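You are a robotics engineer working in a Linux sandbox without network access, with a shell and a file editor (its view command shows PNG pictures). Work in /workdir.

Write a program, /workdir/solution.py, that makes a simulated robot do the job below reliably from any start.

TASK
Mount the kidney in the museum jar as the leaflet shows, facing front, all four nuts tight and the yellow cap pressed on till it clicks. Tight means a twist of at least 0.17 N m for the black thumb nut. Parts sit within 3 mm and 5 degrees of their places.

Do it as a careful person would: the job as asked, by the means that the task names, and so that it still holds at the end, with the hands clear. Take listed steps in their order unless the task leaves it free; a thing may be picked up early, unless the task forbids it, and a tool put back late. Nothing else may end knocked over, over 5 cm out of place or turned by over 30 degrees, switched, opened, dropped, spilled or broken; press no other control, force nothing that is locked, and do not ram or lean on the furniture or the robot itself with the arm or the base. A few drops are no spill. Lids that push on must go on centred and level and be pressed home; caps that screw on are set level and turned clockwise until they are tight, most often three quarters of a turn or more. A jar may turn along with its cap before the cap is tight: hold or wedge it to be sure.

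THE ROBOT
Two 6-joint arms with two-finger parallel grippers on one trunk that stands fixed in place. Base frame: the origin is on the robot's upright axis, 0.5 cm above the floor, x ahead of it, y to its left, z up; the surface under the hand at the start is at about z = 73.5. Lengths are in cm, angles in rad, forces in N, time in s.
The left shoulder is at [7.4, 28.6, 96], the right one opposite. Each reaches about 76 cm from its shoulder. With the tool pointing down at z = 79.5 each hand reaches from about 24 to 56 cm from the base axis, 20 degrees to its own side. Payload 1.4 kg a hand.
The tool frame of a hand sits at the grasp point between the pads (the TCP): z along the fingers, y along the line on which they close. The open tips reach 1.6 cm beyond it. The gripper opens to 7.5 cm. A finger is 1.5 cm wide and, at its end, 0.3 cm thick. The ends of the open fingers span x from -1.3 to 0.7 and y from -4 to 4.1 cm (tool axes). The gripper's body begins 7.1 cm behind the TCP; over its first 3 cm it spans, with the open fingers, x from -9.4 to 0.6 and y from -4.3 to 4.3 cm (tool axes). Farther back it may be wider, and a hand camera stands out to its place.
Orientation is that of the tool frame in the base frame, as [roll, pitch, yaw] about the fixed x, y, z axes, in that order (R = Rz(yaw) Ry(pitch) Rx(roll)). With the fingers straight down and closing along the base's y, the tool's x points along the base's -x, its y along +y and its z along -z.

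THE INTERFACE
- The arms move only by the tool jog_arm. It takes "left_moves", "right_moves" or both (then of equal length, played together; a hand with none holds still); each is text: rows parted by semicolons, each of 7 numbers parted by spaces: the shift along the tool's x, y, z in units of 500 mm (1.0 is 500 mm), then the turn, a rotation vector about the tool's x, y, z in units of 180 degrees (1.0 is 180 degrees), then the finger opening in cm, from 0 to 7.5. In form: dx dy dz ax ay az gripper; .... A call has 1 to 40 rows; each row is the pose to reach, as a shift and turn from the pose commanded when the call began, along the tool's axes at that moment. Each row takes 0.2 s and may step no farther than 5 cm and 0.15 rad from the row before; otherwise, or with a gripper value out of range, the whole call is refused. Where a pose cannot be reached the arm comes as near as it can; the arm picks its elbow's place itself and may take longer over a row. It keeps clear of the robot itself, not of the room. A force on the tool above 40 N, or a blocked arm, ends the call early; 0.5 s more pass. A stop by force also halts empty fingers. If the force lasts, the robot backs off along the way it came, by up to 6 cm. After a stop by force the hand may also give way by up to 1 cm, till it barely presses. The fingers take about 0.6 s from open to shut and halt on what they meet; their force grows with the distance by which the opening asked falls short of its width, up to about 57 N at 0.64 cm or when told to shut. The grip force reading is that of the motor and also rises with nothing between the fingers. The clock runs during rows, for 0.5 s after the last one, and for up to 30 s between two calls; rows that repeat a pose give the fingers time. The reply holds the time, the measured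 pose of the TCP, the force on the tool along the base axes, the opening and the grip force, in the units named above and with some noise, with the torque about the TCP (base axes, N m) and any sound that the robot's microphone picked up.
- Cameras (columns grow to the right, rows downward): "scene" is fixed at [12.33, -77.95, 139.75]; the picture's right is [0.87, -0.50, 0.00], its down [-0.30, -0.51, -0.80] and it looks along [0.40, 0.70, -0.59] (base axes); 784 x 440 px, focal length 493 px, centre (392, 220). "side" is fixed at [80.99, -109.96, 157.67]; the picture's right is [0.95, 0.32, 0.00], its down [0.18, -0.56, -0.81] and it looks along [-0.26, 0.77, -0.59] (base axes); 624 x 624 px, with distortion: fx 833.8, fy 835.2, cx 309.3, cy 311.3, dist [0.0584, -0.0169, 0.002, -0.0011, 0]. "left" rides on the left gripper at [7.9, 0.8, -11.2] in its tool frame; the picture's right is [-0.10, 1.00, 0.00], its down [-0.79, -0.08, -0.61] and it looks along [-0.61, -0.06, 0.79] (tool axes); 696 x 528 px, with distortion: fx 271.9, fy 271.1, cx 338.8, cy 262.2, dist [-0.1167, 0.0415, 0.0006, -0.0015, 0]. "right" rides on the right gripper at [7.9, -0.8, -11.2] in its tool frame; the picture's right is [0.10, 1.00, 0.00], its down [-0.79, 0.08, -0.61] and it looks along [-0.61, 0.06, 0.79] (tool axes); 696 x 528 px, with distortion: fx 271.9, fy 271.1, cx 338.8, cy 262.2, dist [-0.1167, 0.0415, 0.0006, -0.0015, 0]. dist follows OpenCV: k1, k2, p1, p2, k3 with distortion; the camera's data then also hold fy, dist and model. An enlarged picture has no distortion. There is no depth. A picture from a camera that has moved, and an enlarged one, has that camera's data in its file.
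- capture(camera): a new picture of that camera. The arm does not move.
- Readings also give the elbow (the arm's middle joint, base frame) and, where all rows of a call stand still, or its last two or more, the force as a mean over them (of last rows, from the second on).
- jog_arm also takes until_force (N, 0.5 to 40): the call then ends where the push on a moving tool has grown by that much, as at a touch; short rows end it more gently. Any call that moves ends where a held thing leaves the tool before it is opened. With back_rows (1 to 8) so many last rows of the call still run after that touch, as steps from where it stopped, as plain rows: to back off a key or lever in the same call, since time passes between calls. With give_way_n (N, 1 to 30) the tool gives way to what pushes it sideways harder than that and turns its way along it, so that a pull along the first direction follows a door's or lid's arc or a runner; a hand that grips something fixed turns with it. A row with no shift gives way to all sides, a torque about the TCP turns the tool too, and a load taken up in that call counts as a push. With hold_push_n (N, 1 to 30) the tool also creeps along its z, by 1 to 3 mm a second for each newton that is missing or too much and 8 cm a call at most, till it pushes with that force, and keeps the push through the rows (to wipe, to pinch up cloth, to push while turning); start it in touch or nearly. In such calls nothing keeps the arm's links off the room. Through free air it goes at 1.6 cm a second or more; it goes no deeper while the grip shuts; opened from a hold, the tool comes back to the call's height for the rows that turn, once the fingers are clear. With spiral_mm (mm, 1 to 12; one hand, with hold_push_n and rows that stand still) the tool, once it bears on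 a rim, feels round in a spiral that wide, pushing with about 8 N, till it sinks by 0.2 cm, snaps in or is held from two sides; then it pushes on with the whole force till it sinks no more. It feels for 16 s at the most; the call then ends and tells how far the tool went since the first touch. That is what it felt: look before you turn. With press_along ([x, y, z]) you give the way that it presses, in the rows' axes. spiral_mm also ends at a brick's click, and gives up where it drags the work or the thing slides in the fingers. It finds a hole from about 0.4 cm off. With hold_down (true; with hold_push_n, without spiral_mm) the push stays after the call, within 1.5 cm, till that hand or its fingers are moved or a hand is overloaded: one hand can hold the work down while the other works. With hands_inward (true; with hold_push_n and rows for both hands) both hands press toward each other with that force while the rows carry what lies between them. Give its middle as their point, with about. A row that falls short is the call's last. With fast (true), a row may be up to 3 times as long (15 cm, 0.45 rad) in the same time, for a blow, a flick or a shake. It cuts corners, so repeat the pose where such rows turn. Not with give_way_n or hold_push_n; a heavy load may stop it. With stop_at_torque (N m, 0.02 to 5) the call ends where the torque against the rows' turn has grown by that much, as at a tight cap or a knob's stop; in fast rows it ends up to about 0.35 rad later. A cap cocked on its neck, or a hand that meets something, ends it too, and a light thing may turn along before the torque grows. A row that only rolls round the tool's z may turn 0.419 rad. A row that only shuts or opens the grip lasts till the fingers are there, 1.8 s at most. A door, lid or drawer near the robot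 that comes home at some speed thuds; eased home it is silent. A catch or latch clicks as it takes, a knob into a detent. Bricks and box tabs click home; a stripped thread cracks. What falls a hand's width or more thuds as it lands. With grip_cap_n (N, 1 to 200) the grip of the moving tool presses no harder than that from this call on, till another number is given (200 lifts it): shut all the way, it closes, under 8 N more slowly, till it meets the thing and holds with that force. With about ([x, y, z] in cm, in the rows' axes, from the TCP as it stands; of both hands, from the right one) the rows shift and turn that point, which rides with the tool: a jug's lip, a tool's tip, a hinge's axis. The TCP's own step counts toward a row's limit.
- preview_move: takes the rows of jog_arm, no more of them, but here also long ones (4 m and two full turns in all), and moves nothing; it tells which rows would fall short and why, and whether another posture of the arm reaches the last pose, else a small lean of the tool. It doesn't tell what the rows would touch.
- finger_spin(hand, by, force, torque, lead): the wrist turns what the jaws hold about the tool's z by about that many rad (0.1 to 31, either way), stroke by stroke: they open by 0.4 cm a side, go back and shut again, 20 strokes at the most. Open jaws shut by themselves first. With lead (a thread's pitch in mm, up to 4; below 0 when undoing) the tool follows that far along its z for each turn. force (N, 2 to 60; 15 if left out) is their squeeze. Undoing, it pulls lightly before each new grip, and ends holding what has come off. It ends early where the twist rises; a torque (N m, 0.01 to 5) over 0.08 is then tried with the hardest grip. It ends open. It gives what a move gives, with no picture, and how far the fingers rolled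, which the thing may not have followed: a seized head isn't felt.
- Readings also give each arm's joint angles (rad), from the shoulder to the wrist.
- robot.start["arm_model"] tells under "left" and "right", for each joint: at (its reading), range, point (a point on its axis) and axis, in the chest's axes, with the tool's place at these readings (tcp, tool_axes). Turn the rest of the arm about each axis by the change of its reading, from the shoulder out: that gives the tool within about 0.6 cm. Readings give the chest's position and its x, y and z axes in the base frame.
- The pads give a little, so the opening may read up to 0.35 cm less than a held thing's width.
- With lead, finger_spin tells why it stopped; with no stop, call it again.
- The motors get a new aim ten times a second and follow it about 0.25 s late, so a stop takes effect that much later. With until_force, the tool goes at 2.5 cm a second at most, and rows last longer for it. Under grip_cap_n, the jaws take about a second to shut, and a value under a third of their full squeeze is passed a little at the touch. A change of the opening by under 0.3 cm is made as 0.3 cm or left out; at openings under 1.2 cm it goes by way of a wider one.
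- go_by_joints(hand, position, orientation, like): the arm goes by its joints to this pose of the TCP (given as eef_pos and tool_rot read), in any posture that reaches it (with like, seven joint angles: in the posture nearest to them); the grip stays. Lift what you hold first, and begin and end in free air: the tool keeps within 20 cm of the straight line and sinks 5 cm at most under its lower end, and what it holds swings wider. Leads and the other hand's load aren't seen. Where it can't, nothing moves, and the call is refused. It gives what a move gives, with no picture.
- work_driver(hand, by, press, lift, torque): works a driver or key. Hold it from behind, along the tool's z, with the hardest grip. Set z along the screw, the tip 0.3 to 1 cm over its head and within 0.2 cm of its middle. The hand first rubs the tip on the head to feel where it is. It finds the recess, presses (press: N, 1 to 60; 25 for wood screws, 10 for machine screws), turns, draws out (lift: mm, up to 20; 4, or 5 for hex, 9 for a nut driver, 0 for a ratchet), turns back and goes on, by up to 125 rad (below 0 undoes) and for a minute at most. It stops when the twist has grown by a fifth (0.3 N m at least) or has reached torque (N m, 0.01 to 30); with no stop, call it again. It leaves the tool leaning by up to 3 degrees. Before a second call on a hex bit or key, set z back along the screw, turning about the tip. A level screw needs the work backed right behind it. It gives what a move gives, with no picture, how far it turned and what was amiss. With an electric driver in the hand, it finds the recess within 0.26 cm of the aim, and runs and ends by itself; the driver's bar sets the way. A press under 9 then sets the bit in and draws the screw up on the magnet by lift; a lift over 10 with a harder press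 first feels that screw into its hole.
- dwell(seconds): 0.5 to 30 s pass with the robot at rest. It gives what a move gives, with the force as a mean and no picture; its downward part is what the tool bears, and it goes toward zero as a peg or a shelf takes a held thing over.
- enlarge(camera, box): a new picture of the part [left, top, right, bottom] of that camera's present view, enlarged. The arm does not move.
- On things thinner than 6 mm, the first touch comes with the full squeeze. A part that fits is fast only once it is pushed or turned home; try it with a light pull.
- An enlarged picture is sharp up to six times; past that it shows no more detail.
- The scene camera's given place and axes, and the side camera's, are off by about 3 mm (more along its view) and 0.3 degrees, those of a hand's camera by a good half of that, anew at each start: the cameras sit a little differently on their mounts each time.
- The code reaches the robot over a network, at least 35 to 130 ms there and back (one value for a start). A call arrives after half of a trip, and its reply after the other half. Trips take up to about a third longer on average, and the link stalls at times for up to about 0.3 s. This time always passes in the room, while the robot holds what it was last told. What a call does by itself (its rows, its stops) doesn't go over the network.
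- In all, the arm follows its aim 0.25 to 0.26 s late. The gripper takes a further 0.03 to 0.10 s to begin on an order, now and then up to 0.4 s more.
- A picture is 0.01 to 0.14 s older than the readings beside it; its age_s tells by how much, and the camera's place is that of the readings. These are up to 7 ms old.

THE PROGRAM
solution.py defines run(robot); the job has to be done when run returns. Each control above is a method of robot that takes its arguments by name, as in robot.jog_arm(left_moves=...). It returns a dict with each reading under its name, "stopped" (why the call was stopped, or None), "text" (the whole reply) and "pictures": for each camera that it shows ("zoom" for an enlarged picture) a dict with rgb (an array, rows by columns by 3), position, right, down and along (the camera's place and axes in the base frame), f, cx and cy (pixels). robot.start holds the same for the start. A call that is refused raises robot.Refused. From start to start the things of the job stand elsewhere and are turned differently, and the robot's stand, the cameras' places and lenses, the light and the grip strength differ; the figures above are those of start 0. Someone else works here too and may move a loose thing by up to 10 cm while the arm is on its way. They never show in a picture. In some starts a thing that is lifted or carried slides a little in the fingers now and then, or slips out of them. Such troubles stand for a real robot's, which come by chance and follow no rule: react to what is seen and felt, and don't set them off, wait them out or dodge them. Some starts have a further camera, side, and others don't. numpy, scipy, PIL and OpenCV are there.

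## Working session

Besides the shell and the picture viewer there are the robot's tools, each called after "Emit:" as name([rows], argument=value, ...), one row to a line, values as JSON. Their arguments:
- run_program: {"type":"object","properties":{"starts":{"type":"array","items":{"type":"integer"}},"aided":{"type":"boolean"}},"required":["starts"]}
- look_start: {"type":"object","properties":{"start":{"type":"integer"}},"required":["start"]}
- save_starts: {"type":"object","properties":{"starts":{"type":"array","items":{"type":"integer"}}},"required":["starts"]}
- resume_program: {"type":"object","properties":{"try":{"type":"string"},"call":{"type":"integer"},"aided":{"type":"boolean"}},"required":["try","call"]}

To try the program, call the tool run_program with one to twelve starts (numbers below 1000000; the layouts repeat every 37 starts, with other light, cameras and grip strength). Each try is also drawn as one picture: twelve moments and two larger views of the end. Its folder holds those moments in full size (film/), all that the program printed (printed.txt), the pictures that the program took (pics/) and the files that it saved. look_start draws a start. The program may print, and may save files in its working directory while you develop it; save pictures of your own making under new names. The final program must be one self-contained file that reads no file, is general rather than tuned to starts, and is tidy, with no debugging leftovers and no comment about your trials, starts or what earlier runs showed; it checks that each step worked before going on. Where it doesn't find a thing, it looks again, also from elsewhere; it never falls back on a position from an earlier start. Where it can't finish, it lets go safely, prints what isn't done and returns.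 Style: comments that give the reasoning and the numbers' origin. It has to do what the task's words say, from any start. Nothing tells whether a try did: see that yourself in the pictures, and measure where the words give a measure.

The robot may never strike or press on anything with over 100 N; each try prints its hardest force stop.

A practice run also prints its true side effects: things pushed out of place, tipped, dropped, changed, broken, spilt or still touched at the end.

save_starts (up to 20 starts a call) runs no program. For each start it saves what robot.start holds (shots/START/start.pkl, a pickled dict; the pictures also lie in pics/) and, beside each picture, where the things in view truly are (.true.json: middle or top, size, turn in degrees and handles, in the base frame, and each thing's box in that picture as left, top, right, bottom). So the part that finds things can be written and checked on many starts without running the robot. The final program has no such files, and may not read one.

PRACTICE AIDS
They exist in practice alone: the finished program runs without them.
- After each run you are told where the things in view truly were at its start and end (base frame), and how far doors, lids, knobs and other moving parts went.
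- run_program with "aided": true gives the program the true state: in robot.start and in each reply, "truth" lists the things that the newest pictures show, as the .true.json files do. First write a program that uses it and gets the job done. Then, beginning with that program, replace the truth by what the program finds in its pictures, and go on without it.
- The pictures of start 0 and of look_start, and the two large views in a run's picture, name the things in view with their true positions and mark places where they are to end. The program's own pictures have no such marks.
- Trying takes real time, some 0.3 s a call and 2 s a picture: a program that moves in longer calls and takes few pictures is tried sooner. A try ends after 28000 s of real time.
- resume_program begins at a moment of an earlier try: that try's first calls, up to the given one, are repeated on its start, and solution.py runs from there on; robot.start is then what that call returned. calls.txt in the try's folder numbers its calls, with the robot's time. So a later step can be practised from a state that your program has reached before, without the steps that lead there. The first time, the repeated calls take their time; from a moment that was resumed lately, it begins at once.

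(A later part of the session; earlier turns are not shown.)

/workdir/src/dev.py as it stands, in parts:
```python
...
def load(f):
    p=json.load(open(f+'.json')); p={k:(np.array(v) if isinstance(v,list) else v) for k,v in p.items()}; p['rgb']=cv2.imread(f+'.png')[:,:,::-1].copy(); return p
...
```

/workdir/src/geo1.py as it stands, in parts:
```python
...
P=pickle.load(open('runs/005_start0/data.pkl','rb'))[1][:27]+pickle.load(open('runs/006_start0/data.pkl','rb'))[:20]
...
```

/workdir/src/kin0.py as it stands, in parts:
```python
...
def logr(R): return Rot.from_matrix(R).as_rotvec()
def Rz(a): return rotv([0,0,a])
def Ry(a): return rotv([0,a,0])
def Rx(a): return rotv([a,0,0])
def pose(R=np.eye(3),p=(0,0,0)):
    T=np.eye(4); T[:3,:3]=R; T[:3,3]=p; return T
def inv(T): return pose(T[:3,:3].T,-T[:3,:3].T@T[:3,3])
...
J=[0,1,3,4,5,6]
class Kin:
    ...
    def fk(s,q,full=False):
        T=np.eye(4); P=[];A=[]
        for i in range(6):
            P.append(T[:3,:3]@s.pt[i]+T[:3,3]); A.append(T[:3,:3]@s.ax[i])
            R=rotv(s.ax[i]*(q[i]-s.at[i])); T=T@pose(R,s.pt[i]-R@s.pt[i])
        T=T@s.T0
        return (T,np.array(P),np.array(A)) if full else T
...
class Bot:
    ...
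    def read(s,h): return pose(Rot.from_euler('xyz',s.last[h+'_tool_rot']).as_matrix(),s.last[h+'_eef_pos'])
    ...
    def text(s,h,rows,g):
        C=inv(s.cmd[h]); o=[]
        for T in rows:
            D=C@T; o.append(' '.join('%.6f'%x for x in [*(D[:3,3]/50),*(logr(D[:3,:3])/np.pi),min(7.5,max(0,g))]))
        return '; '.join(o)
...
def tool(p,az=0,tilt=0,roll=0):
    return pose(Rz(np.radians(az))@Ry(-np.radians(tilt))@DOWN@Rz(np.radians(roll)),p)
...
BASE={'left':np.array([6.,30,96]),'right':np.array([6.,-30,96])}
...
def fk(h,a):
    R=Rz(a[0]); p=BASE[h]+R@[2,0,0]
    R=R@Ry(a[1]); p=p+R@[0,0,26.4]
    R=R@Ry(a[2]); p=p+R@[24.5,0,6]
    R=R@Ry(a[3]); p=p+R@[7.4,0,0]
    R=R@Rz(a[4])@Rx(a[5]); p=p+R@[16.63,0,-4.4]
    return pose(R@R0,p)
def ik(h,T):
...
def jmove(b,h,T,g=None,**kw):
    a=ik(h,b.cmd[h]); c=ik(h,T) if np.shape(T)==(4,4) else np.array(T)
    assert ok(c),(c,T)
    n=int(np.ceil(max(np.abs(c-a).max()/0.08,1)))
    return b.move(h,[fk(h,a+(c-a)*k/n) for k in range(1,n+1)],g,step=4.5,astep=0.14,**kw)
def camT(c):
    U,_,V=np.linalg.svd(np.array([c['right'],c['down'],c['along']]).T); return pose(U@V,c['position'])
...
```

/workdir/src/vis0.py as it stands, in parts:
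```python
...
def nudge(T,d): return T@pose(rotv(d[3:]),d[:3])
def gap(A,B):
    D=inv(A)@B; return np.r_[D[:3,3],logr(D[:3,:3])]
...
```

View /workdir/v/a.jpg

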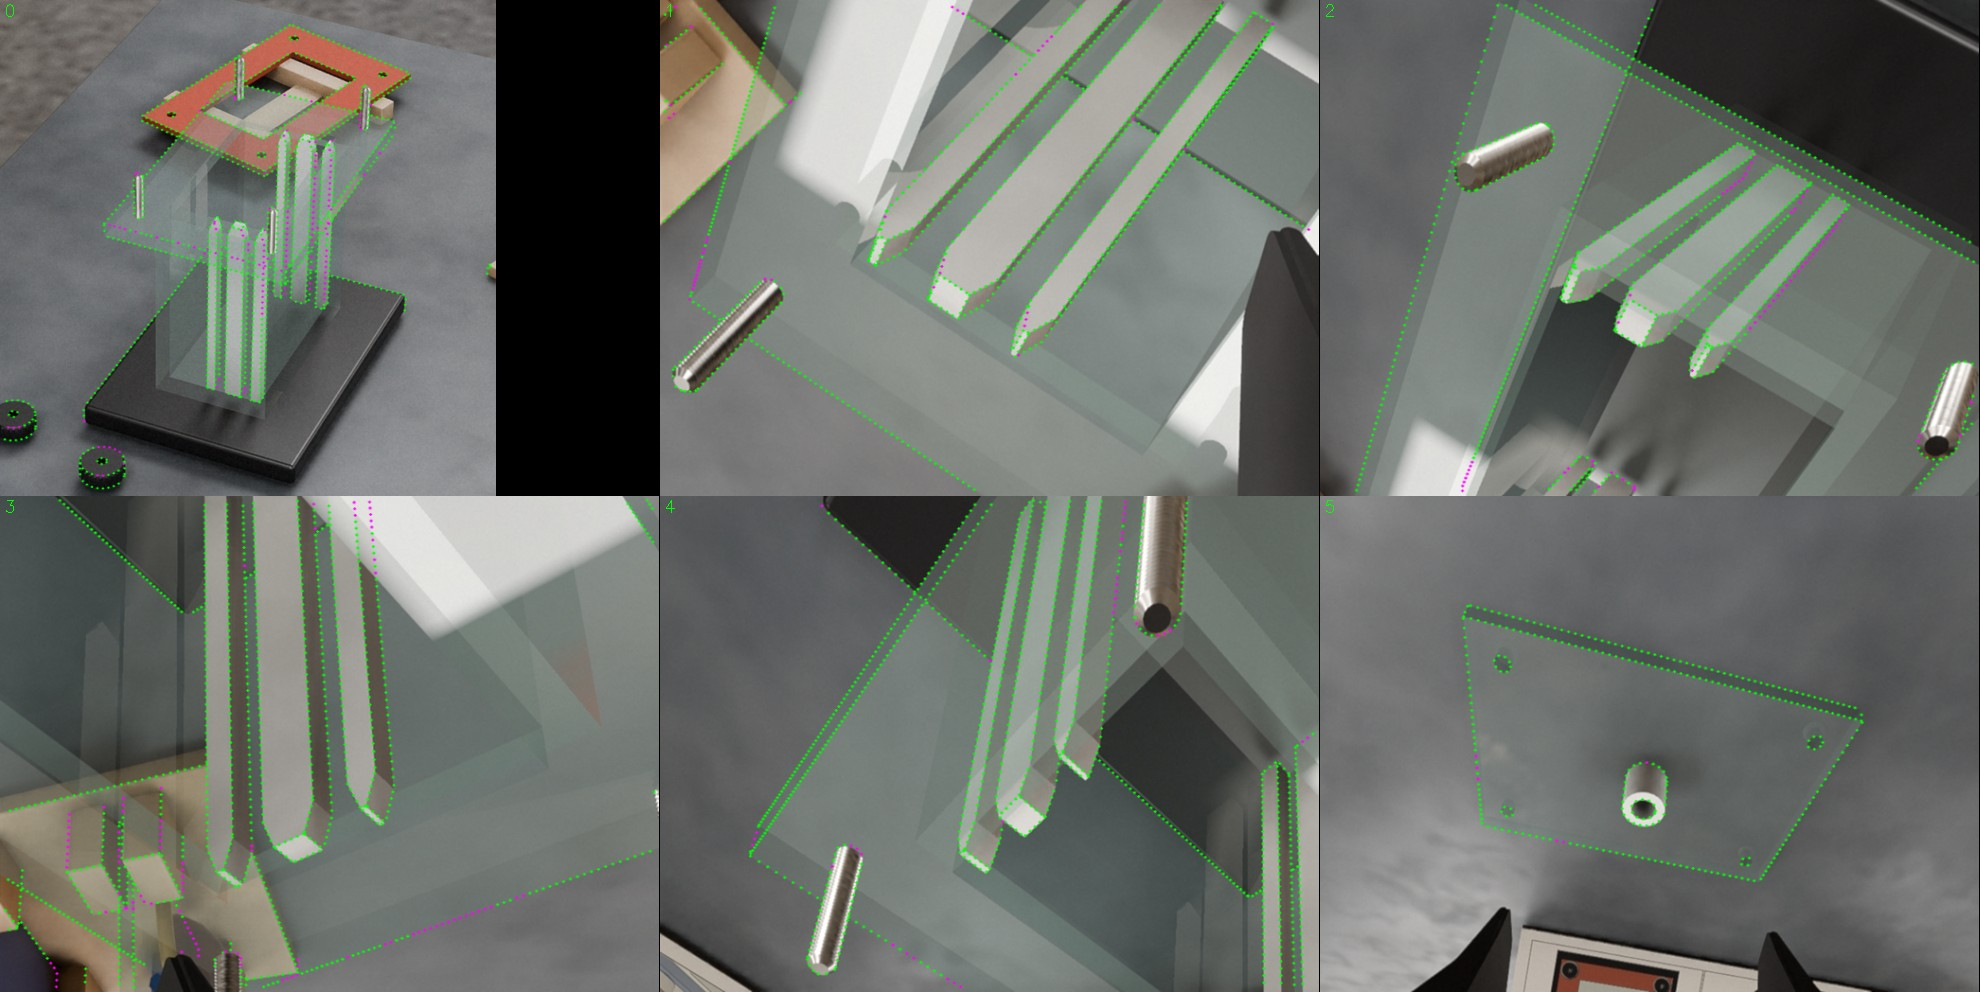

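```bash
cd /workdir && cat > src/arm1.py <<'E'
from geo1 import *
from scipy.optimize import least_squares
_,Ts,Bs=pickle.load(open('v/geo.pkl','rb'))
D=[];seen=[]
for i,p in enumerate(P):
    h=p['cam']
    if h not in BASE or i==41 or any(np.abs(p['position']-s).max()<.1 for s in seen): continue
    seen.append(p['position']); TC=inv(p['read'][h])@camT(p)
    D.append((i,h,p,TC))
TCm={}
for h in BASE:
    l=[d[3] for d in D if d[1]==h]; TCm[h]=nudge(l[0],np.mean([gap(l[0],T) for T in l],0)); print(h,np.array([gap(TCm[h],T) for T in l]).std(0)*[10,10,10,1e3,1e3,1e3])
print({k:v for k,v in P[12].items() if k not in('rgb','read','cmd')})
for i,h,p,TC in D:
    Rd=camT(p)@inv(TCm[h]); Tr=Ts[i]@inv(TCm[h]); print(i,h[0],ik(h,Rd),'base',Tr[:3,3]-Rd[:3,3],np.degrees(logr(Tr[:3,:3]@Rd[:3,:3].T)),'tool',gap(Rd,Tr)*[1,1,1,57.3,57.3,57.3])
E
python3 src/arm1.py
```

```text
left [0.14 0.28 0.21 0.89 0.77 0.53]
right [0.27 0.19 0.2  0.91 1.18 0.83]
{'position': array([ 24.83,   2.11, 100.05]), 'right': array([0.34, 0.94, 0.01]), 'down': array([ 0.28, -0.1 ,  0.96]), 'along': array([ 0.9 , -0.32, -0.29]), 'f': 453.0, 'cx': 343.8, 'cy': 442.5, 'age_s': 0.032, 'cam': 'left', 'tag': 'jar', 'w': {'left': 7.5, 'right': 7.5}}
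10 l [-0.66  0.26 -0.03  0.83 -0.05 -0.01] base [-0.35 -0.36  0.24] [-0.54 -1.76 -2.01] tool [-0.06 -0.51 -0.21  0.46 -1.61  2.15]
11 l [-0.89  0.2   0.13  0.69  0.27  0.45] base [-0.43 -0.41  0.15] [-0.29 -1.14 -1.89] tool [-0.34 -0.44 -0.25 -0.27 -1.47  1.65]
12 l [-0.87  0.33  0.04  0.65  0.29 -0.54] base [-0.62 -0.6   0.08] [-0.37 -1.13 -2.29] tool [ 0.34 -0.75 -0.28  1.4  -1.07  1.89]
13 l [-0.5   0.34 -0.34  1.16 -0.24  0.4 ] base [-0.29 -0.45  0.24] [-0.6  -2.11 -2.12] tool [-0.27 -0.51 -0.11 -0.24 -1.61  2.58]
14 l [-0.69  0.07  0.09  0.85 -0.    0.88] base [-0.37 -0.43  0.31] [-0.37 -1.79 -1.89] tool [-0.54 -0.24 -0.27 -1.06 -1.25  2.06]
15 l [-0.85  0.57 -0.62  1.27  0.21  0.82] base [-0.41 -0.54 -0.02] [-0.49 -1.13 -1.84] tool [-0.56 -0.36 -0.07 -0.98 -1.12  1.64]
16 l [-0.61 -0.07 -0.09  1.22 -0.08  0.05] base [-0.49 -0.55  0.36] [-0.57 -1.95 -2.22] tool [-0.13 -0.75 -0.3   0.45 -1.77  2.39]
17 l [-0.94 -0.19  0.1   1.1   0.29  0.42] base [-0.63 -0.55  0.23] [-0.39 -1.2  -1.88] tool [-0.47 -0.62 -0.39 -0.3  -1.56  1.62]
18 l [-0.19  0.09  0.36  0.61 -0.65  0.72] base [-0.25 -0.14  0.48] [-0.2  -3.02 -1.79] tool [-0.34 -0.32 -0.31 -0.47 -1.37  3.21]
19 l [-0.04  0.43  0.02  0.91 -0.88  0.37] base [-0.22 -0.05  0.24] [-0.56 -3.41 -1.66] tool [ 0.06 -0.29 -0.13  0.34 -1.23  3.61]
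20 r [0.46 0.19 0.06 0.89 0.02 0.05] base [ 0.06 -0.28 -0.25] [-2.65 -0.54  3.55] tool [ 0.15 -0.29  0.19  0.91  0.75 -4.3 ]
21 r [0.21 0.18 0.16 0.81 0.33 0.48] base [-0.17 -0.07 -0.37] [-2.18 -1.2   3.53] tool [ 0.23 -0.25  0.23  0.97  0.26 -4.2 ]
22 r [ 0.33  0.32 -0.3   1.23  0.19 -0.42] base [ 0.12 -0.12 -0.14] [-1.94 -0.8   3.58] tool [ 0.05 -0.18  0.12  0.55  0.94 -4.01]
24 r [ 0.15  0.58 -0.55  1.39  0.4   0.83] base [-0.18 -0.1  -0.25] [-1.19 -1.22  3.57] tool [ 0.04 -0.27  0.17  0.92 -0.27 -3.84]
25 r [ 0.5  -0.02 -0.12  1.3  -0.02  0.16] base [-0.06 -0.17 -0.29] [-2.58 -0.62  3.57] tool [ 0.21 -0.15  0.21  1.03  0.47 -4.31]
26 r [ 0.19 -0.11  0.06  1.2   0.3   0.52] base [-0.22 -0.02 -0.4 ] [-2.21 -1.15  3.53] tool [ 0.28 -0.23  0.27  0.93  0.12 -4.22]
27 r [ 0.48  0.39 -0.1   0.75 -0.02 -1.  ] base [ 0.17 -0.03 -0.13] [-2.98 -0.43  3.35] tool [ 0.06 -0.1   0.19 -0.34  1.14 -4.34]
30 r [ 0.55  0.44 -0.08  0.68 -0.05 -1.12] base [ 0.19 -0.03 -0.14] [-3.1  -0.47  3.38] tool [ 0.08 -0.1   0.2  -0.52  1.14 -4.44]
33 r [ 0.41  0.58 -0.31  0.77  0.01 -0.03] base [ 0.01 -0.12 -0.25] [-3.12 -0.4   3.52] tool [ 0.16 -0.11  0.19  0.8   0.94 -4.56]
37 r [ 0.22  0.24  0.22  0.76  0.01 -0.04] base [-0.45 -0.22 -0.32] [-1.61 -1.25  3.63] tool [ 0.57 -0.1   0.14  0.54 -0.8  -4.05]
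38 r [ 0.22  0.33  0.56  0.24  0.01 -0.04] base [-0.14 -0.12 -0.15] [-2.16 -0.7   3.43] tool [ 0.21 -0.08  0.06  0.59 -0.14 -4.07]
39 r [-0.2   0.5   0.04  0.59  0.01 -0.02] base [-0.22  0.09 -0.15] [-1.55  1.03  3.65] tool [ 0.28  0.05  0.04 -0.01  0.73 -4.03]
40 r [-0.2   0.79 -0.11  0.46  0.01 -0.02] base [-0.24  0.12 -0.08] [-1.67  1.06  3.57] tool [ 0.27  0.07 -0.04  0.16  0.76 -4.01]
42 l [-0.24  0.37  0.11  0.84  0.01 -0.06] base [-0.22 -0.13  0.18] [-0.94 -2.13 -1.9 ] tool [ 0.14 -0.17 -0.22  1.03 -2.25  1.7 ]
43 l [-0.35  0.31  0.25  0.77  0.04  1.04] base [-0.09 -0.19  0.15] [-0.7  -1.75 -1.73] tool [-0.18 -0.09 -0.16 -1.45 -1.4   1.58]
44 l [-0.24  0.66 -0.32  0.62 -0.06  0.1 ] base [-0.21 -0.2   0.31] [-0.07 -1.95 -2.32] tool [-0.07 -0.26 -0.33  0.83 -1.86  2.24]
45 l [-0.18  0.54  0.4  -0.3  -0.2   0.14] base [-0.34 -0.19  0.69] [ 0.9  -1.74 -1.99] tool [-0.42 -0.31 -0.59  0.72 -1.2   2.42]
46 l [-0.21  0.67 -0.19  0.31 -0.1   1.14] base [-0.19  0.04  0.54] [ 0.3  -2.09 -1.79] tool [-0.15  0.2  -0.52 -1.31 -1.43  1.97]
```

```bash
cd /workdir && sed -i 's/^print({k:v.*//; s/; print(i,h\[0\],ik.*//; s/; print(h,np.array.*//' src/arm1.py && cat >> src/arm1.py <<'E'
def links(h,a):
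    out=[]; R=Rz(a[0]); p=BASE[h].copy(); out.append((p,R[:,2]))
    p=p+R@[2,0,0]; R=R@Ry(a[1]); out.append((p,R[:,1]))
    p=p+R@[0,0,26.4]; R=R@Ry(a[2]); out.append((p,R[:,1]))
    p=p+R@[24.5,0,6]; R=R@Ry(a[3]); out.append((p,R[:,1]))
    p=p+R@[7.4,0,0]; R=R@Rz(a[4]); out.append((p,R[:,2]))
    R=R@Rx(a[5]); out.append((p,R[:,0]))
    return out,p+R@[8,0,0]
def grav(h,a):
    l,c=links(h,a); p=[x[0] for x in l]; M=[(1,1.2,(p[1]+p[2])/2),(2,.9,(p[2]+p[3])/2),(3,.8,p[4]*.7+p[3]*.3),(5,.8,c)]
    return np.array([sum(np.cross(x-l[j][0],[0,0,-m*9.8])@l[j][1] for k,m,x in M if k>=j)/100 for j in range(6)])
for h in BASE:
  d=[(ik(h,camT(p)@inv(TCm[h])),Ts[i]) for i,hh,p,_ in D if hh==h]
  for name,sd in dict(off=[.05]*6+[0]*12+[.2]*3+[.004]*3+[.1]*3+[.005]*3,sag=[.05]*6+[0]*6+[.01]*6+[.2]*3+[.004]*3+[.1]*3+[.005]*3,gain=[.05]*6+[0.03]*6+[0]*6+[.2]*3+[.004]*3+[.1]*3+[.005]*3,base=[.05]*6+[0]*12+[1]*3+[.05]*3+[1]*3+[.05]*3,all=[.05]*6+[.03]*6+[.01]*6+[1]*3+[.05]*3+[1]*3+[.05]*3).items():
    sd=np.array(sd)
    def err(z):
        x=z*sd; W=pose(p=BASE[h]); W=nudge(W,x[24:30])@inv(W)
        return np.array([gap(nudge(W@fk(h,a+x[:6]+x[6:12]*a+x[12:18]*grav(h,a))@TCm[h],x[18:24]),T) for a,T in d])
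    R=least_squares(lambda z:np.r_[(err(z)/[.05,.05,.05,.002,.002,.002]).ravel(),z],np.zeros(30))
    x=R.x*sd
    print(h,name,'rms',err(R.x).std(0)*[10,10,10,1e3,1e3,1e3]); print('   off',x[:6]*1e3,'gain',x[6:12]*1e3,'sag',x[12:18]*1e3,'\n   mount',x[18:24]*[10,10,10,1e3,1e3,1e3],'base',x[24:]*[10,10,10,1e3,1e3,1e3])
E
python3 src/arm1.py
```

```text
left off rms [0.5  0.93 0.56 3.81 2.03 2.22]
   off [  0.28  11.08   4.83 -37.77 -17.38  30.74] gain [ 0.  0. -0. -0.  0. -0.] sag [ 0.  0. -0. -0. -0. -0.] 
   mount [-1.45 -0.59 -0.55  4.56 -2.29 -0.63] base [ -7.21   2.03   1.32   0.87 -14.82   0.  ]
left sag rms [0.49 0.77 0.5  2.74 1.88 1.6 ]
   off [  0.79  -0.3   13.04 -44.61 -19.54  29.8 ] gain [ 0. -0.  0. -0.  0. -0.] sag [ 0.    1.17 -0.57  7.77  7.36  0.  ] 
   mount [-1.21 -0.99 -0.18  4.97 -2.83 -1.2 ] base [ -6.46   1.66   1.51   1.71 -18.72   0.01]
left gain rms [0.5  0.84 0.47 3.14 1.64 1.22]
   off [  1.22   6.22   7.84 -33.56 -19.74  31.27] gain [ 0.98  7.49 -2.06 -4.84 -3.14 -3.64] sag [ 0. -0. -0. -0. -0.  0.] 
   mount [-1.28 -1.05 -0.63  5.49 -2.84 -1.16] base [ -6.24   1.41   0.99   2.03 -18.13   0.01]
left base rms [0.57 0.71 0.52 3.81 1.97 2.27]
   off [ -0.23  16.32   2.11 -40.33 -16.43  16.43] gain [-0. -0. -0.  0.  0. -0.] sag [-0.  0.  0. -0. -0. -0.] 
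   mount [  0.45  -1.64   0.8    5.26 -11.1   10.35] base [ -9.11   3.27   3.43  -0.2  -15.11  -0.23]
left all rms [0.48 0.57 0.47 2.39 1.64 1.3 ]
   off [ -0.48   4.57  10.3  -47.28 -18.5   16.81] gain [-1.84 -9.67  0.   -0.3  -6.39 -3.2 ] sag [ 0.    2.06 -1.09  9.32  0.32  0.  ] 
   mount [  0.64  -2.38   1.03   5.47 -11.71   9.61] base [ -8.69   2.96   3.79  -0.29 -20.46  -0.48]
right off rms [0.73 1.77 0.67 7.6  2.12 2.05]
   off [  2.5   10.87  16.07   3.09 -10.16 -69.01] gain [-0. -0. -0. -0.  0.  0.] sag [-0.  0. -0. -0.  0. -0.] 
   mount [ 0.68 -1.34  1.15 -3.28  1.33  0.05] base [  2.29   2.1    0.91   0.5  -19.71   0.03]
right sag rms [0.79 1.82 0.6  6.92 1.93 1.91]
   off [  2.14   0.7   11.89  -4.25  -7.33 -69.  ] gain [ 0. -0.  0.  0.  0. -0.] sag [-0.    0.76  1.73  7.32 10.66  0.  ] 
   mount [ 0.48 -1.56  1.72 -1.26 -0.13 -0.95] base [  2.69   2.27   1.55   0.17 -19.99   0.02]
right gain rms [0.74 1.7  0.55 7.2  2.26 1.99]
   off [  0.31   0.81  27.2  -11.48  -8.14 -70.45] gain [ 0.39  8.71  2.85  8.94 -9.8   0.14] sag [ 0.  0. -0. -0.  0.  0.] 
   mount [ 0.81 -1.03  1.63 -1.04  2.25  0.66] base [  3.01   2.75   1.86  -0.74 -18.99   0.  ]
right base rms [0.72 1.74 0.72 7.55 1.98 2.05]
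   off [  0.69  13.05  19.66   3.42  -9.47 -40.03] gain [ 0. -0.  0. -0. -0.  0.] sag [-0.  0.  0.  0.  0. -0.] 
   mount [ -2.97  -1.74   1.77  -4.43  19.33 -24.17] base [  2.7    2.51   1.38   1.87 -24.47   0.67]
right all rms [0.83 1.62 0.67 5.73 1.85 1.85]
   off [ -1.04 -18.43  44.53 -46.26  -6.39 -41.44] gain [  2.78  -1.15   5.2   19.37 -13.47  -0.51] sag [-0.    2.2   0.46 26.09  1.54  0.  ] 
   mount [ -3.03  -3.05   4.96  -0.22  18.82 -26.24] base [  3.85   3.45   6.72   3.23 -24.01  -1.05]
```

```bash
cd /workdir && sed -i 's/or i==41 or/or i in(37,38,41) or/' src/arm1.py && python3 - <<'E'
s=open('/workdir/src/arm1.py').read()
i=s.index("dict(off="); j=s.index(".items()")
s=s[:i]+"dict(base=[.05]*6+[0]*12+[.2]*3+[.004]*3+[1]*3+[.03]*3,sag=[.05]*6+[0]*6+[.01]*6+[.2]*3+[.004]*3+[1]*3+[.03]*3,all=[.05]*6+[.03]*6+[.01]*6+[.5]*3+[.02]*3+[1]*3+[.05]*3)"+s[j:]
s+="    if name=='sag': print((err(R.x)*[10,10,10,1e3,1e3,1e3]).T.round(1))\n"
open('/workdir/src/arm1.py','w').write(s)
E
python3 src/arm1.py
```

```text
left base rms [0.56 0.72 0.52 3.8  1.99 2.26]
   off [ -0.35  16.12   2.03 -39.95 -16.46  30.57] gain [-0.  0. -0. -0.  0.  0.] sag [-0. -0. -0. -0.  0. -0.] 
   mount [-1.27 -1.53  0.77  4.94 -2.36 -0.8 ] base [ -9.06   3.23   3.32  -0.04 -14.99  -0.12]
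left sag rms [0.49 0.56 0.47 2.57 1.8  1.76]
   off [ -0.11   8.55   5.75 -47.67 -18.15  29.66] gain [ 0.  0. -0. -0.  0.  0.] sag [0.   0.88 0.14 9.04 9.1  0.  ] 
   mount [-1.09 -2.11  1.23  5.18 -2.92 -1.35] base [ -8.42   2.95   3.74  -0.05 -19.45  -0.04]
[[ 1.1  0.7 -0.7 -0.1 -0.2  0.  -0.2  0.1 -0.   0.9 -0.1 -0.5 -0.1 -0.4 -0.5]
 [ 0.3 -0.2 -0.2  0.5 -0.1  0.1  0.4 -0.2  0.   0.  -1.   0.4 -0.6  1.4 -0.8]
 [-0.1  0.1  0.   0.2  0.1 -0.1 -0.2 -0.4  0.1  0.2 -1.   0.7  0.1  1.  -0.6]
 [-0.   0.2 -0.4  1.5  0.2  0.8  0.6  0.7  0.8  2.1 -4.9  0.4 -3.4  6.3 -3.7]
 [ 2.4  0.1 -2.2 -0.8  0.4 -0.1 -1.1  0.1 -0.4 -1.3  1.9  0.7 -3.  -1.6  4.3]
 [ 0.7 -2.   2.7  1.8 -1.6 -0.9  2.3 -1.7 -0.4 -0.8 -0.9 -3.5  2.1  1.5  0.3]]
left all rms [0.48 0.57 0.47 2.39 1.64 1.3 ]
   off [ -0.48   4.47  10.39 -47.23 -18.52  26.36] gain [-1.84 -9.76 -0.01 -0.3  -6.38 -3.19] sag [-0.    2.08 -1.1   9.3   0.31 -0.  ] 
   mount [-0.54 -2.33  1.04  5.46 -5.88  2.04] base [ -8.68   2.95   3.77  -0.27 -20.45  -0.47]
right base rms [0.38 0.28 0.3  1.62 1.74 1.85]
   off [ -0.6   13.76   4.81  15.72  -8.42 -72.48] gain [ 0.  0. -0. -0.  0. -0.] sag [-0.  0.  0.  0. -0. -0.] 
   mount [ 0.58  0.2  -0.55 -2.7   1.21 -0.01] base [  3.17   3.75  -3.06  -0.1  -21.16  -0.22]
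right sag rms [0.41 0.25 0.2  0.75 1.32 1.59]
   off [ -0.34   3.78  12.81   7.24  -5.52 -71.52] gain [ 0.  0. -0. -0.  0. -0.] sag [ 0.    0.77 -0.09  5.87 11.43 -0.  ] 
   mount [ 0.42 -0.21  0.27 -0.9   0.14 -0.73] base [  3.61   3.45  -1.64  -1.02 -22.03  -0.12]
[[-0.6  0.3 -0.2 -0.4  0.1  0.3 -0.1 -0.   1.  -0.4  0. ]
 [ 0.1 -0.2  0.2  0.4 -0.5 -0.1 -0.1 -0.1  0.3 -0.2  0.1]
 [ 0.1 -0.  -0.2 -0.  -0.1  0.1  0.1 -0.1  0.3  0.3 -0.4]
 [ 0.5  1.   0.2 -1.5 -1.   0.8 -0.3 -0.8  0.2  0.4  0.2]
 [-0.3  1.9 -2.4 -1.  -0.9  1.1 -0.8 -0.2  1.4  1.9 -0.6]
 [ 0.8 -2.3  0.6  0.8  0.9 -2.5  1.5  1.4 -2.8  1.4 -0.1]]
right all rms [0.4  0.23 0.15 0.61 1.3  1.35]
   off [ -0.03  -0.11  23.62  11.7   -5.22 -62.48] gain [ 0.98 -8.26  1.28 -2.28 -8.54 -1.61] sag [ 0.    1.81 -2.37  3.63  0.98 -0.  ] 
   mount [-0.52 -0.32 -0.12 -0.8   5.41 -7.15] base [  3.81   3.14  -1.92  -1.36 -23.    -0.03]
```

```bash
cd /workdir && cat > /tmp/t.py <<'E'
import sys; sys.path.insert(0,'src')
from dev import *
log=pickle.load(open('runs/005_start0/data.pkl','rb'))[0]
C=np.array([l[0] for l in log]);Q=np.array([l[1] for l in log])
np.set_printoptions(precision=1,linewidth=250)
for k,js in enumerate([(0,1,4),(2,5),(3,)]):
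    for j in js:
        s=slice(28*k,28*k+28); print(j,'c',((C[s,j]-C[-1,j])*1e3).round().astype(int)); print('  q',((Q[s,j]-C[-1,j])*1e3).round().astype(int))
s=pickle.load(open('shots/0/start.pkl','rb')); print({k:v for k,v in s.items() if k not in('pictures','arm_model','text','truth')})
np.set_printoptions(precision=6); print(s['pictures']['left']['right'])
E
python3 /tmp/t.py; sed -n '1,3p;30,32p' runs/005_start0/calls.txt | cut -c1-400
```

```text
0 c [  2   4   6   8  10  12  14  12  10   8   6   4   2   0  -2  -4  -6  -8 -10 -12 -14 -12 -10  -8  -6  -4  -2   0]
  q [  2   2   7   6   6   9  15  13  11  10   4   2   1   1  -1  -3  -6  -9  -7  -9 -12 -10 -11  -7  -7  -7  -3   1]
1 c [  2   4   6   8  10  12  14  12  10   8   6   4   2   0  -2  -4  -6  -8 -10 -12 -14 -12 -10  -8  -6  -4  -2   0]
  q [ -1  -1   3   1   4   5   5   5   5   3   5   5   4   5   3   0  -6  -6  -4  -6 -11  -9 -10  -9 -10 -10 -10  -5]
4 c [  4   8  12  16  20  24  28  24  20  16  12   8   4   0  -4  -8 -12 -16 -20 -24 -28 -24 -20 -16 -12  -8  -4   0]
  q [  2   6   6  16  16  19  17  16  17  15  16  13  12   0   2  -1  -9  -9 -21 -20 -28 -28 -23 -20 -19  -7  -8  -8]
2 c [  2   4   6   8  10  12  14  12  10   8   6   4   2   0  -2  -4  -6  -8 -10 -12 -14 -12 -10  -8  -6  -4  -2   0]
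  q [ 3  5  4 11  9 12 13 12 14 12 12 13  5  4 -5 -6 -6 -6 -5 -7 -9 -8 -9 -7 -8 -4 -1 -1]
5 c [  4   8  12  16  20  24  28  24  20  16  12   8   4   0  -4  -8 -12 -16 -20 -24 -28 -24 -20 -16 -12  -8  -4   0]
  q [  5   4  15  13  20  20  26  26  22  21  14  12  12   2   2  -4  -4  -9 -15 -17 -18 -19 -18 -18 -13 -13  -9  -7]
3 c [  4   8  12  16  20  24  28  24  20  16  12   8   4   0  -4  -8 -12 -16 -20 -24 -28 -24 -20 -16 -12  -8  -4   0]
  q [  0   9   9   6  10  27  25  26  23  23  14  14   2   2  -8  -6  -6 -19 -20 -17 -31 -29 -31 -13 -13 -13  -6  -5]
{'stopped': None, 'clock': 0.0, 'left_eef_pos': [27.19, 3.66, 99.54], 'left_tool_rot': [3.14, 0.009, 3.138], 'left_force': [0.3, -0.4, 0.7], 'left_ft_torque': [0.02, -0.01, -0.01], 'left_width': 7.5, 'left_grasp_force': 0.2, 'left_joint angles': [0.803, 0.37, 0.0, 1.323, 1.443, 1.578, 0.799], 'left_elbow': [13.99, 21.69, 120.59], 'right_eef_pos': [29.37, -15.82, 99.46], 'right_tool_rot': [3.135, 0.0, -3.141], 'right_force': [0.7, -0.4, -0.3], 'right_ft_torque': [0.04, 0.01, 0.0], 'right_width': 7.5, 'right_grasp_force': 0.1, 'right_joint angles': [0.469, 0.148, 0.0, 1.607, 1.382, 1.566, 0.469], 'right_elbow': [11.21, -27.31, 122.11], 'chest position': [-0.0, -0.01, 96.02], 'chest axes': [[1.0, -0.0003, 0.0], [0.0003, 1.0, 0.0], [0.0, 0.0, 1.0]]}
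[0.1006 0.9949 0.0033]
1 3.8 s jog_arm
2 6.8 s jog_arm
3 6.8 s enlarge
30 33.1 s enlarge
31 35.2 s jog_arm
32 35.3 s enlarge
```

```bash
cd /workdir && cat > src/e5.py <<'E'
def run(robot):
    b=Bot(robot); log=[]; rng=np.random.default_rng(0)
    jmove(b,'left',tool([30,42,105],25,35))
    h='right'; T0=tool([45,-30,92],15,40); a0=ik(h,T0)
    r=robot.go_by_joints(hand=h,position=T0[:3,3].tolist(),orientation=Rot.from_matrix(T0[:3,:3]).as_euler('xyz').tolist()); print(r['text']); b.last=r; b.cmd[h]=T0
    print(robot.preview_move(right_moves='0 0 0.02 0 0 0 7.5')['text'])
    def play(As,tag):
        rows=[fk(h,a) for a in As]; r=b.last=robot.jog_arm(right_moves=b.text(h,rows,7.5)); b.cmd[h]=rows[-1]
        log.append((tag,np.array(As),{k[6:]:v for k,v in r.items() if k.startswith('right_')},r['clock']))
    play([a0],'start')
    for i in range(4): play([a0],'still')
    for n in(1,4):
      for s in(1,-1):
        for i in range(8):
            a=a0+rng.uniform(-.004,.004,6); play([a-s*.025]*3+[a-s*.025*(1-k/n) for k in range(1,n+1)]+[a],'app%d_%d'%(n,s))
    for i in range(8):
        a=a0+rng.uniform(-.004,.004,6); A=np.array([.008,.014,.014,.02,.02,.02]); play([a+A*(-1)**(k//2)*(1-(k//2)/16) for k in range(32)]+[a],'dith2')
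    for i in range(8):
        a=a0+rng.uniform(-.004,.004,6); play([a+A*(-1)**k*(1-k/24) for k in range(24)]+[a],'dith1')
    a=a0.copy()
    for s in [1]*25+[-1]*35:
        a=a+s*np.array([.001,.0015,.0015,.002,.002,.002]); play([a],'ramp')
    for i in range(3):
        r=robot.dwell(seconds=10); log.append(('dwell',a[None],{k[6:]:v for k,v in r.items() if k.startswith('right_')},r['clock']))
    for T in(tool([35,-40,100],0,30),tool([62,-20,98],30,60),tool([55,-30,85],0,45,30),tool([40,-20,85],-30,30,-30),tool([45,-25,105],60,55)):
        jmove(b,h,T); a=ik(h,T)
        for s in(1,-1): play([a-s*.025]*3+[a-s*.025*(1-k/4) for k in range(1,5)]+[a],'far%d'%s)
    pickle.dump(log,open('data.pkl','wb'))
E
cat src/kin0.py src/e5.py > solution.py
```

```text
(no output)
```

Emit:
run_program(starts=[0,2], aided=true)

```text
start 0: the program ran to its end; ended at 283 s after 134 calls; force stops 0; side effects: none; picture: runs/008_start0/film.png
truly, at the start (base frame, cm): blue backing plate middle [73.2, 9.0, 79.9], turned -118.0 degrees; kidney mount middle [67.0, 12.3, 79.9], turned -118.0 degrees; red fibre gasket middle [43.6, 21.0, 75.1], turned -111.0 degrees; clear jar lid middle [54.9, -39.5, 74.9], turned 77.0 degrees; black thumb nut middle [39.3, -16.7, 74.2], turned 158.0 degrees; black thumb nut middle [35.1, -21.5, 74.2], turned 26.0 degrees; black thumb nut middle [45.5, -19.0, 74.2], turned -27.0 degrees; black thumb nut middle [44.5, -24.4, 74.2], turned 146.0 degrees; yellow filler cap middle [35.7, -38.6, 74.3], turned -18.0 degrees; museum jar middle [50.3, -6.7, 81.8], turned -96.0 degrees; gasket rest middle [43.6, 21.0, 74.2], turned -111.0 degrees
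truly, at the end (base frame, cm): blue backing plate middle [73.2, 9.0, 79.9], turned -118.0 degrees; kidney mount middle [67.0, 12.3, 79.9], turned -118.0 degrees; red fibre gasket middle [43.6, 21.0, 75.1], turned -111.0 degrees; clear jar lid middle [54.9, -39.5, 74.9], turned 77.0 degrees; black thumb nut middle [39.3, -16.7, 74.2], turned 158.0 degrees; black thumb nut middle [35.1, -21.5, 74.2], turned 26.0 degrees; black thumb nut middle [45.5, -19.0, 74.2], turned -27.0 degrees; black thumb nut middle [44.5, -24.4, 74.2], turned 146.0 degrees; yellow filler cap middle [35.7, -38.6, 74.3], turned -18.0 degrees; museum jar middle [50.3, -6.7, 81.8], turned -96.0 degrees; gasket rest middle [43.6, 21.0, 74.2], turned -111.0 degrees; leaflet middle [82.7, -30.7, 86.8], turned -103.0 degrees
clock: 5.0
left_eef_pos: [29.83, 41.94, 104.89]
left_tool_rot: [-3.14, 0.604, -2.7]
left_force: [0.1, -0.7, 0.7]
left_ft_torque: [0.0, 0.01, -0.01]
left_width: 7.5
left_grasp_force: 0.1
left_joint angles: [-0.473, -0.377, 0.0, 1.922, 0.991, 1.552, -0.026]
left_elbow: [-0.91, 26.51, 120.59]
right_eef_pos: [45.16, -29.95, 91.96]
right_tool_rot: [-3.14, 0.695, -2.878]
right_force: [3.1, -0.9, 1.2]
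right_ft_torque: [0.07, 0.1, -0.03]
right_width: 7.5
right_grasp_force: 0.1
right_joint angles: [-0.056, 0.077, 0.0, 2.098, 0.297, 1.37, -0.248]
right_elbow: [9.99, -30.2, 122.28]
chest position: [-0.0, -0.01, 96.02]
chest axes: [[1.0, -0.0001, 0.0], [0.0001, 1.0, 0.0], [0.0, 0.0, 1.0]]
every row is in reach

start 2: the program ran to its end; ended at 287 s after 134 calls; force stops 0; side effects: none; picture: runs/008_start2/film.png
truly, at the start (base frame, cm): blue backing plate middle [64.3, 24.2, 79.4], turned -83.0 degrees; kidney mount middle [57.3, 23.4, 79.4], turned -83.0 degrees; red fibre gasket middle [40.3, 19.0, 74.6], turned -92.0 degrees; clear jar lid middle [62.9, -30.3, 74.4], turned -54.0 degrees; black thumb nut middle [42.1, -4.7, 73.7], turned 30.0 degrees; black thumb nut middle [35.4, -24.3, 73.7], turned -110.0 degrees; black thumb nut middle [50.9, -17.0, 73.7], turned -13.0 degrees; black thumb nut middle [43.4, -12.8, 73.7], turned -28.0 degrees; yellow filler cap middle [42.7, -28.0, 73.8], turned -36.0 degrees; gasket rest middle [40.3, 19.0, 73.7], turned -92.0 degrees; museum jar middle [54.3, -0.4, 81.4], turned -90.0 degrees; plate holder middle [60.7, 23.8, 74.7], turned -83.0 degrees; molar tooth middle [60.4, -59.7, 76.3], turned -90.0 degrees
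truly, at the end (base frame, cm): blue backing plate middle [64.3, 24.2, 79.4], turned -83.0 degrees; kidney mount middle [57.3, 23.4, 79.4], turned -83.0 degrees; red fibre gasket middle [40.3, 19.0, 74.6], turned -92.0 degrees; clear jar lid middle [62.9, -30.3, 74.4], turned -54.0 degrees; black thumb nut middle [42.1, -4.7, 73.7], turned 30.0 degrees; black thumb nut middle [35.4, -24.3, 73.7], turned -110.0 degrees; black thumb nut middle [50.9, -17.0, 73.7], turned -13.0 degrees; black thumb nut middle [43.4, -12.8, 73.7], turned -28.0 degrees; yellow filler cap middle [42.7, -28.0, 73.8], turned -36.0 degrees; museum jar middle [54.3, -0.4, 81.4], turned -90.0 degrees; gasket rest middle [40.3, 19.0, 73.7], turned -92.0 degrees
clock: 4.4
left_eef_pos: [30.06, 41.95, 104.93]
left_tool_rot: [-3.142, 0.602, -2.704]
left_force: [1.3, 0.8, 1.2]
left_ft_torque: [0.01, 0.01, 0.03]
left_width: 7.5
left_grasp_force: 0.1
left_joint angles: [-0.468, -0.367, 0.0, 1.915, 0.991, 1.553, -0.024]
left_elbow: [-0.7, 26.59, 120.62]
right_eef_pos: [45.04, -30.1, 91.86]
right_tool_rot: [-3.14, 0.694, -2.881]
right_force: [5.6, 0.2, 1.6]
right_ft_torque: [-0.08, 0.1, 0.02]
right_width: 7.5
right_grasp_force: 0.1
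right_joint angles: [-0.059, 0.073, 0.0, 2.105, 0.295, 1.37, -0.25]
right_elbow: [9.91, -30.2, 122.3]
chest position: [-0.01, -0.0, 96.0]
chest axes: [[1.0, 0.0, 0.0001], [0.0, 1.0, 0.0], [-0.0001, 0.0, 1.0]]
every row is in reach
```

```bash
cd /workdir && cat > /tmp/t.py <<'E'
import sys; sys.path.insert(0,'src')
from dev import *
np.set_printoptions(precision=1,linewidth=250)
def A(r): q=r['joint angles']; return np.array([q[0],q[1],q[3]-np.pi/2,q[4],np.pi/2-q[5],q[6]])
for k in(0,2):
    log=pickle.load(open('runs/008_start%d/data.pkl'%k,'rb'))
    E=np.array([np.r_[(l[2]['eef_pos']-fk('right',A(l[2]))[:3,3])*10,logr(Rot.from_euler('xyz',l[2]['tool_rot']).as_matrix()@fk('right',A(l[2]))[:3,:3].T)*1e3] for l in log]); print('fk',E.mean(0),E.std(0),'far',E[-10::2,:3].ravel())
    for tag in dict.fromkeys(l[0] for l in log):
        L=[l for l in log if l[0]==tag]; e=np.array([A(l[2])-l[1][-1] for l in L])*1e3; p=np.array([l[2]['eef_pos']-fk('right',l[1][-1])[:3,3] for l in L])*10
        print('%8s'%tag,e.mean(0),e.std(0),p.mean(0),p.std(0))
        if tag=='ramp' and k==0:
            for j in range(6): print(' '.join('%d'%round(x) for x in e[:,j]))
E
python3 /tmp/t.py
```

```text
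fk [ 0.   0.   0.   0.  -0.  -0.1] [0.3 0.3 0.4 0.8 1.2 1.1] far [-0.4 -0.2 -0.2  0.   0.2  0.2 -0.3  0.5 -0.3  0.   0.2  0.2 -0.1 -0.2 -0.6]
   start [ 1.3  8.5 -6.5  2.9 -3.5  1.5] [0. 0. 0. 0. 0. 0.] [ 1.3 -0.1 -0.6] [0. 0. 0.]
   still [ 1.3  8.5 -6.5  2.9 -3.5  1.5] [0. 0. 0. 0. 0. 0.] [ 1.3 -0.1 -0.6] [0. 0. 0.]
  app1_1 [-1.2 -7.2 -3.  -3.5 -3.6 -0.8] [2.2 3.  6.3 5.1 2.8 3.2] [ 1.9 -1.1  4.1] [1.  0.8 1.3]
 app1_-1 [ 1.4  6.2 -1.6 10.6  3.9  1. ] [2.9 5.2 3.7 3.4 3.1 2.7] [-2.   1.4 -2.9] [0.9 0.9 1.1]
  app4_1 [-2.2 -6.7 -1.1 -4.2 -4.1 -5.1] [2.2 1.5 2.9 5.1 2.2 2.5] [ 1.5 -1.8  3.1] [0.5 0.6 0.4]
 app4_-1 [1.8 4.  6.2 2.1 5.  3. ] [1.9 2.5 3.7 4.1 1.4 1.3] [-2.6  1.7 -3.7] [0.7 0.5 0.8]
   dith2 [-0.5 -0.6  2.7 -1.1  0.9  0. ] [1.7 0.9 1.7 2.6 1.9 1. ] [-0.4 -0.  -0.4] [0.7 0.5 0.5]
   dith1 [-0.1  0.   0.7  0.4 -0.5 -0.2] [1.8 1.5 2.6 2.9 1.1 1.5] [-0.4  0.  -0.2] [0.4 0.6 0.8]
    ramp [ 0.5  1.2  2.1 -0.1  0.1 -1.1] [2.  6.3 2.9 4.2 5.5 2.5] [-0.6  0.2 -1.1] [1.2 1.4 2.2]
0 -1 0 -1 0 -1 -2 0 -1 -2 -1 -4 -1 -2 -1 -1 -2 -3 -2 1 -2 -1 -2 0 3 2 3 0 0 -1 -2 -1 2 1 0 1 1 2 3 0 1 2 3 1 2 1 0 -1 0 0 -1 -2 4 2 1 2 3 2 7 3
-2 -1 -3 -6 -3 -4 -4 -5 -2 -3 -5 -2 -4 -5 -5 -6 -5 -6 -4 -7 -6 -8 -9 -6 -8 -6 -4 -3 -2 0 1 3 4 6 3 5 6 7 6 6 9 9 8 9 8 10 11 9 9 11 8 8 8 4 7 7 8 9 8 12
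2 2 1 2 1 3 5 3 2 0 -1 -3 2 1 2 5 4 2 1 1 -2 3 6 4 5 4 6 5 5 6 7 4 4 2 6 5 3 4 5 0 1 2 2 3 3 1 -3 -5 -1 0 0 1 1 2 -1 2 2 -6 -4 -5
2 -1 -3 -7 -2 -6 -6 -8 -1 -2 -5 -2 -4 -6 -5 -8 -3 -4 -2 -4 -1 -3 -7 -2 -5 0 0 1 3 -2 3 3 -2 4 2 3 5 5 2 0 2 1 1 -2 0 3 5 7 6 3 1 3 0 2 6 4 6 6 7 9
-3 0 -4 -6 -4 -8 -5 -7 -2 -4 -6 -4 -8 -1 -3 -5 0 -2 -3 -5 -5 -7 -7 -7 -11 -9 2 4 6 4 8 8 3 5 7 7 8 4 1 3 7 0 0 6 4 3 5 7 9 6 8 10 1 3 7 9 4 -1 -1 3
-4 -3 -3 -5 -4 -6 -4 -1 -5 -5 -7 -5 -7 -2 -1 -1 -5 -3 -2 -2 -2 -3 -3 -1 -2 0 -3 -3 -2 -4 -2 -5 0 2 -1 -1 -2 3 0 -3 -1 3 1 1 0 -2 0 1 1 3 1 0 2 0 2 1 3 0 -2 0
   dwell [ 3.3  9.5 -4.5  8.9  2.5  0.5] [0. 0. 0. 0. 0. 0.] [-0.5  1.4 -3.2] [0. 0. 0.]
    far1 [-2.2 -4.4 -1.9 -6.2 -4.  -3.1] [1.1 2.1 3.2 3.1 2.5 1.7] [ 1.6 -1.5  3. ] [0.5 0.9 1.5]
   far-1 [4.  7.4 1.7 2.4 1.6 1.3] [2.4 2.6 4.2 3.9 2.3 2.4] [-1.2  2.  -3.9] [0.4 1.2 0.9]
fk [ 0.   0.   0.   0.1 -0.1  0.3] [0.3 0.3 0.3 0.8 1.2 1. ] far [ 0.   0.4 -0.4 -0.5  0.4 -0.4  0.3 -0.6 -0.1 -0.1  0.1  0.1  0.3  0.3 -0.4]
   start [ 1.3  6.5 -1.5  0.9 -5.5  1.5] [0. 0. 0. 0. 0. 0.] [ 0.4 -0.5 -1.7] [0. 0. 0.]
   still [ 1.3  6.5 -1.5  0.9 -5.5  1.5] [0. 0. 0. 0. 0. 0.] [ 0.4 -0.5 -1.7] [0. 0. 0.]
  app1_1 [-4.4 -5.7 -3.8 -0.5 -3.1 -6.1] [2.6 2.6 3.9 2.7 3.4 3. ] [ 1.5 -2.5  3.6] [1.1 0.8 0.9]
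 app1_-1 [2.  9.9 1.8 5.3 5.8 1.8] [3.3 3.1 4.2 3.7 2.7 3.1] [-2.1  2.  -4.6] [0.8 1.1 0.9]
  app4_1 [-3.6 -5.5 -0.1 -4.3 -4.  -4. ] [1.6 2.8 3.6 4.  1.9 2.8] [ 1.3 -2.2  2.7] [0.9 0.6 0.9]
 app4_-1 [3.1 5.  4.  3.8 3.4 3.3] [2.3 2.2 3.4 2.6 3.2 1.9] [-2.4  1.9 -3.6] [0.6 0.7 1. ]
   dith2 [-1.3 -2.   1.8 -0.5  0.9 -1. ] [1.7 1.6 1.3 2.7 2.2 1.5] [-0.4 -0.4  0.1] [0.4 0.6 0.7]
   dith1 [-0.4 -1.1  1.8 -0.4  1.3 -0.8] [1.3 1.7 2.3 2.9 1.7 1.1] [-0.5  0.1 -0.1] [0.4 0.4 0.7]
    ramp [ 0.1 -0.1  3.  -1.   0.8 -0.6] [1.8 5.9 2.3 3.  4.4 2.9] [-0.7  0.3 -0.8] [0.8 1.4 2.1]
   dwell [3.3 5.5 2.5 3.9 2.5 4.5] [0. 0. 0. 0. 0. 0.] [-2.   1.6 -3.5] [0. 0. 0.]
    far1 [-1.8 -5.6 -1.1 -6.2 -4.2 -3.3] [1.7 1.3 2.6 3.3 2.1 3.8] [ 1.7 -1.6  3. ] [0.5 0.4 0.9]
   far-1 [4.8 7.8 1.7 1.4 3.  2.7] [2.1 3.2 2.8 2.4 2.5 2.1] [-1.1  2.3 -4. ] [1.1 1.  2. ]
```

```bash
cd /workdir && cat > src/e5.py <<'E'
def run(robot):
    b=Bot(robot); log=[]; rng=np.random.default_rng(0)
    jmove(b,'left',tool([30,42,105],25,35))
    h='right'; T0=tool([58,-25,97],15,50); a0=ik(h,T0)
    r=robot.go_by_joints(hand=h,position=T0[:3,3].tolist(),orientation=Rot.from_matrix(T0[:3,:3]).as_euler('xyz').tolist()); b.last=r; b.cmd[h]=T0
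    def Q():
        q=b.last[h+'_joint angles']; a=np.array([q[0],q[1],q[3]-np.pi/2,q[4],np.pi/2-q[5],q[6]])
        p=fk(h,a)[:3,3]; J=np.array([fk(h,a+d*1e-4)[:3,3]-p for d in np.eye(6)]).T/1e-4
        return a+J.T@np.linalg.solve(J@J.T+np.eye(3)*(0.008/0.0006)**2,b.last[h+'_eef_pos']-p)
    def play(As,tag,goal):
        rows=[fk(h,a) for a in As]; r=b.last=robot.jog_arm(right_moves=b.text(h,rows,7.5)); b.cmd[h]=rows[-1]
        log.append((tag,np.array(As),Q(),goal))
    A=np.array([.008,.014,.012,.016,.016,.016]); D=np.array([2.8,5.7,2.2,3.8,3.7,3.3])*1e-3
    for f in(.35,.6,.9):
        for i in range(8):
            s=(-1)**i; ph=(-1)**(i//2); a=a0+rng.uniform(-.004,.004,6); play([a-s*.02]*3+[a]*2+[a+A*f*ph*(-1)**k for k in range(6)]+[a],('const',f,s,ph),a)
    def down(k): T=T0.copy(); T[2,3]-=k; return ik(h,T)
    for mode in('comp','comp1.4','dith','kick'):
      for step in(0.15,0.5):
        for k in list(range(1,9))+[8,8,8]+list(range(7,-1,-1))+[0,0,0]:
            a=down(k*step); q=Q(); s=np.tanh((a-q)/.001)
            if mode=='comp': play([a+D*s],(mode,step,k),a)
            if mode=='comp1.4': play([q+(a-q)*t+1.3*D*s for t in(.3,.6,1)],(mode,step,k),a)
            if mode=='dith': play([q+(a-q)*min(1,(j+1)/3)+A*.75*(-1)**j*(1-j/14) for j in range(10)]+[a],(mode,step,k),a)
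            if mode=='kick': play([a+1.6*D*s,a+0.5*D*s],(mode,step,k),a)
    pickle.dump(log,open('data.pkl','wb'))
E
cat src/kin0.py src/e5.py > solution.py; cat > /tmp/t.py <<'E'
import sys; sys.path.insert(0,'src')
from dev import *
np.set_printoptions(precision=1,linewidth=250)
log=pickle.load(open(sorted(glob.glob('runs/*/data.pkl'))[-1],'rb'))
def pe(l): return (fk('right',l[2])-fk('right',l[3]))[:3,3]*10
for f in(.35,.6,.9):
    L=[l for l in log if l[0][:2]==('const',f)]; e=np.array([l[2]-l[3] for l in L])*1e3; s,ph=np.array([l[0][2:] for l in L]).T
    print(f,'memory',-(e*s[:,None]).mean(0),'vib',-(e*ph[:,None]).mean(0),'pos',np.array([pe(l) for l in L]).std(0))
for t in dict.fromkeys(l[0][:2] for l in log[24:]):
    L=[l for l in log if l[0][:2]==t]; e=np.array([l[2]-l[3] for l in L])*1e3; p=np.array([pe(l) for l in L])
    print(t,'q',e.mean(0),e.std(0),'down',p[:8].mean(0),p[:8].std(0),'up',p[11:19].mean(0),p[11:19].std(0),'still',np.linalg.norm(p[[7,8,9,10,18,19,20,21]],axis=1))
E
```

```text
(no output)
```

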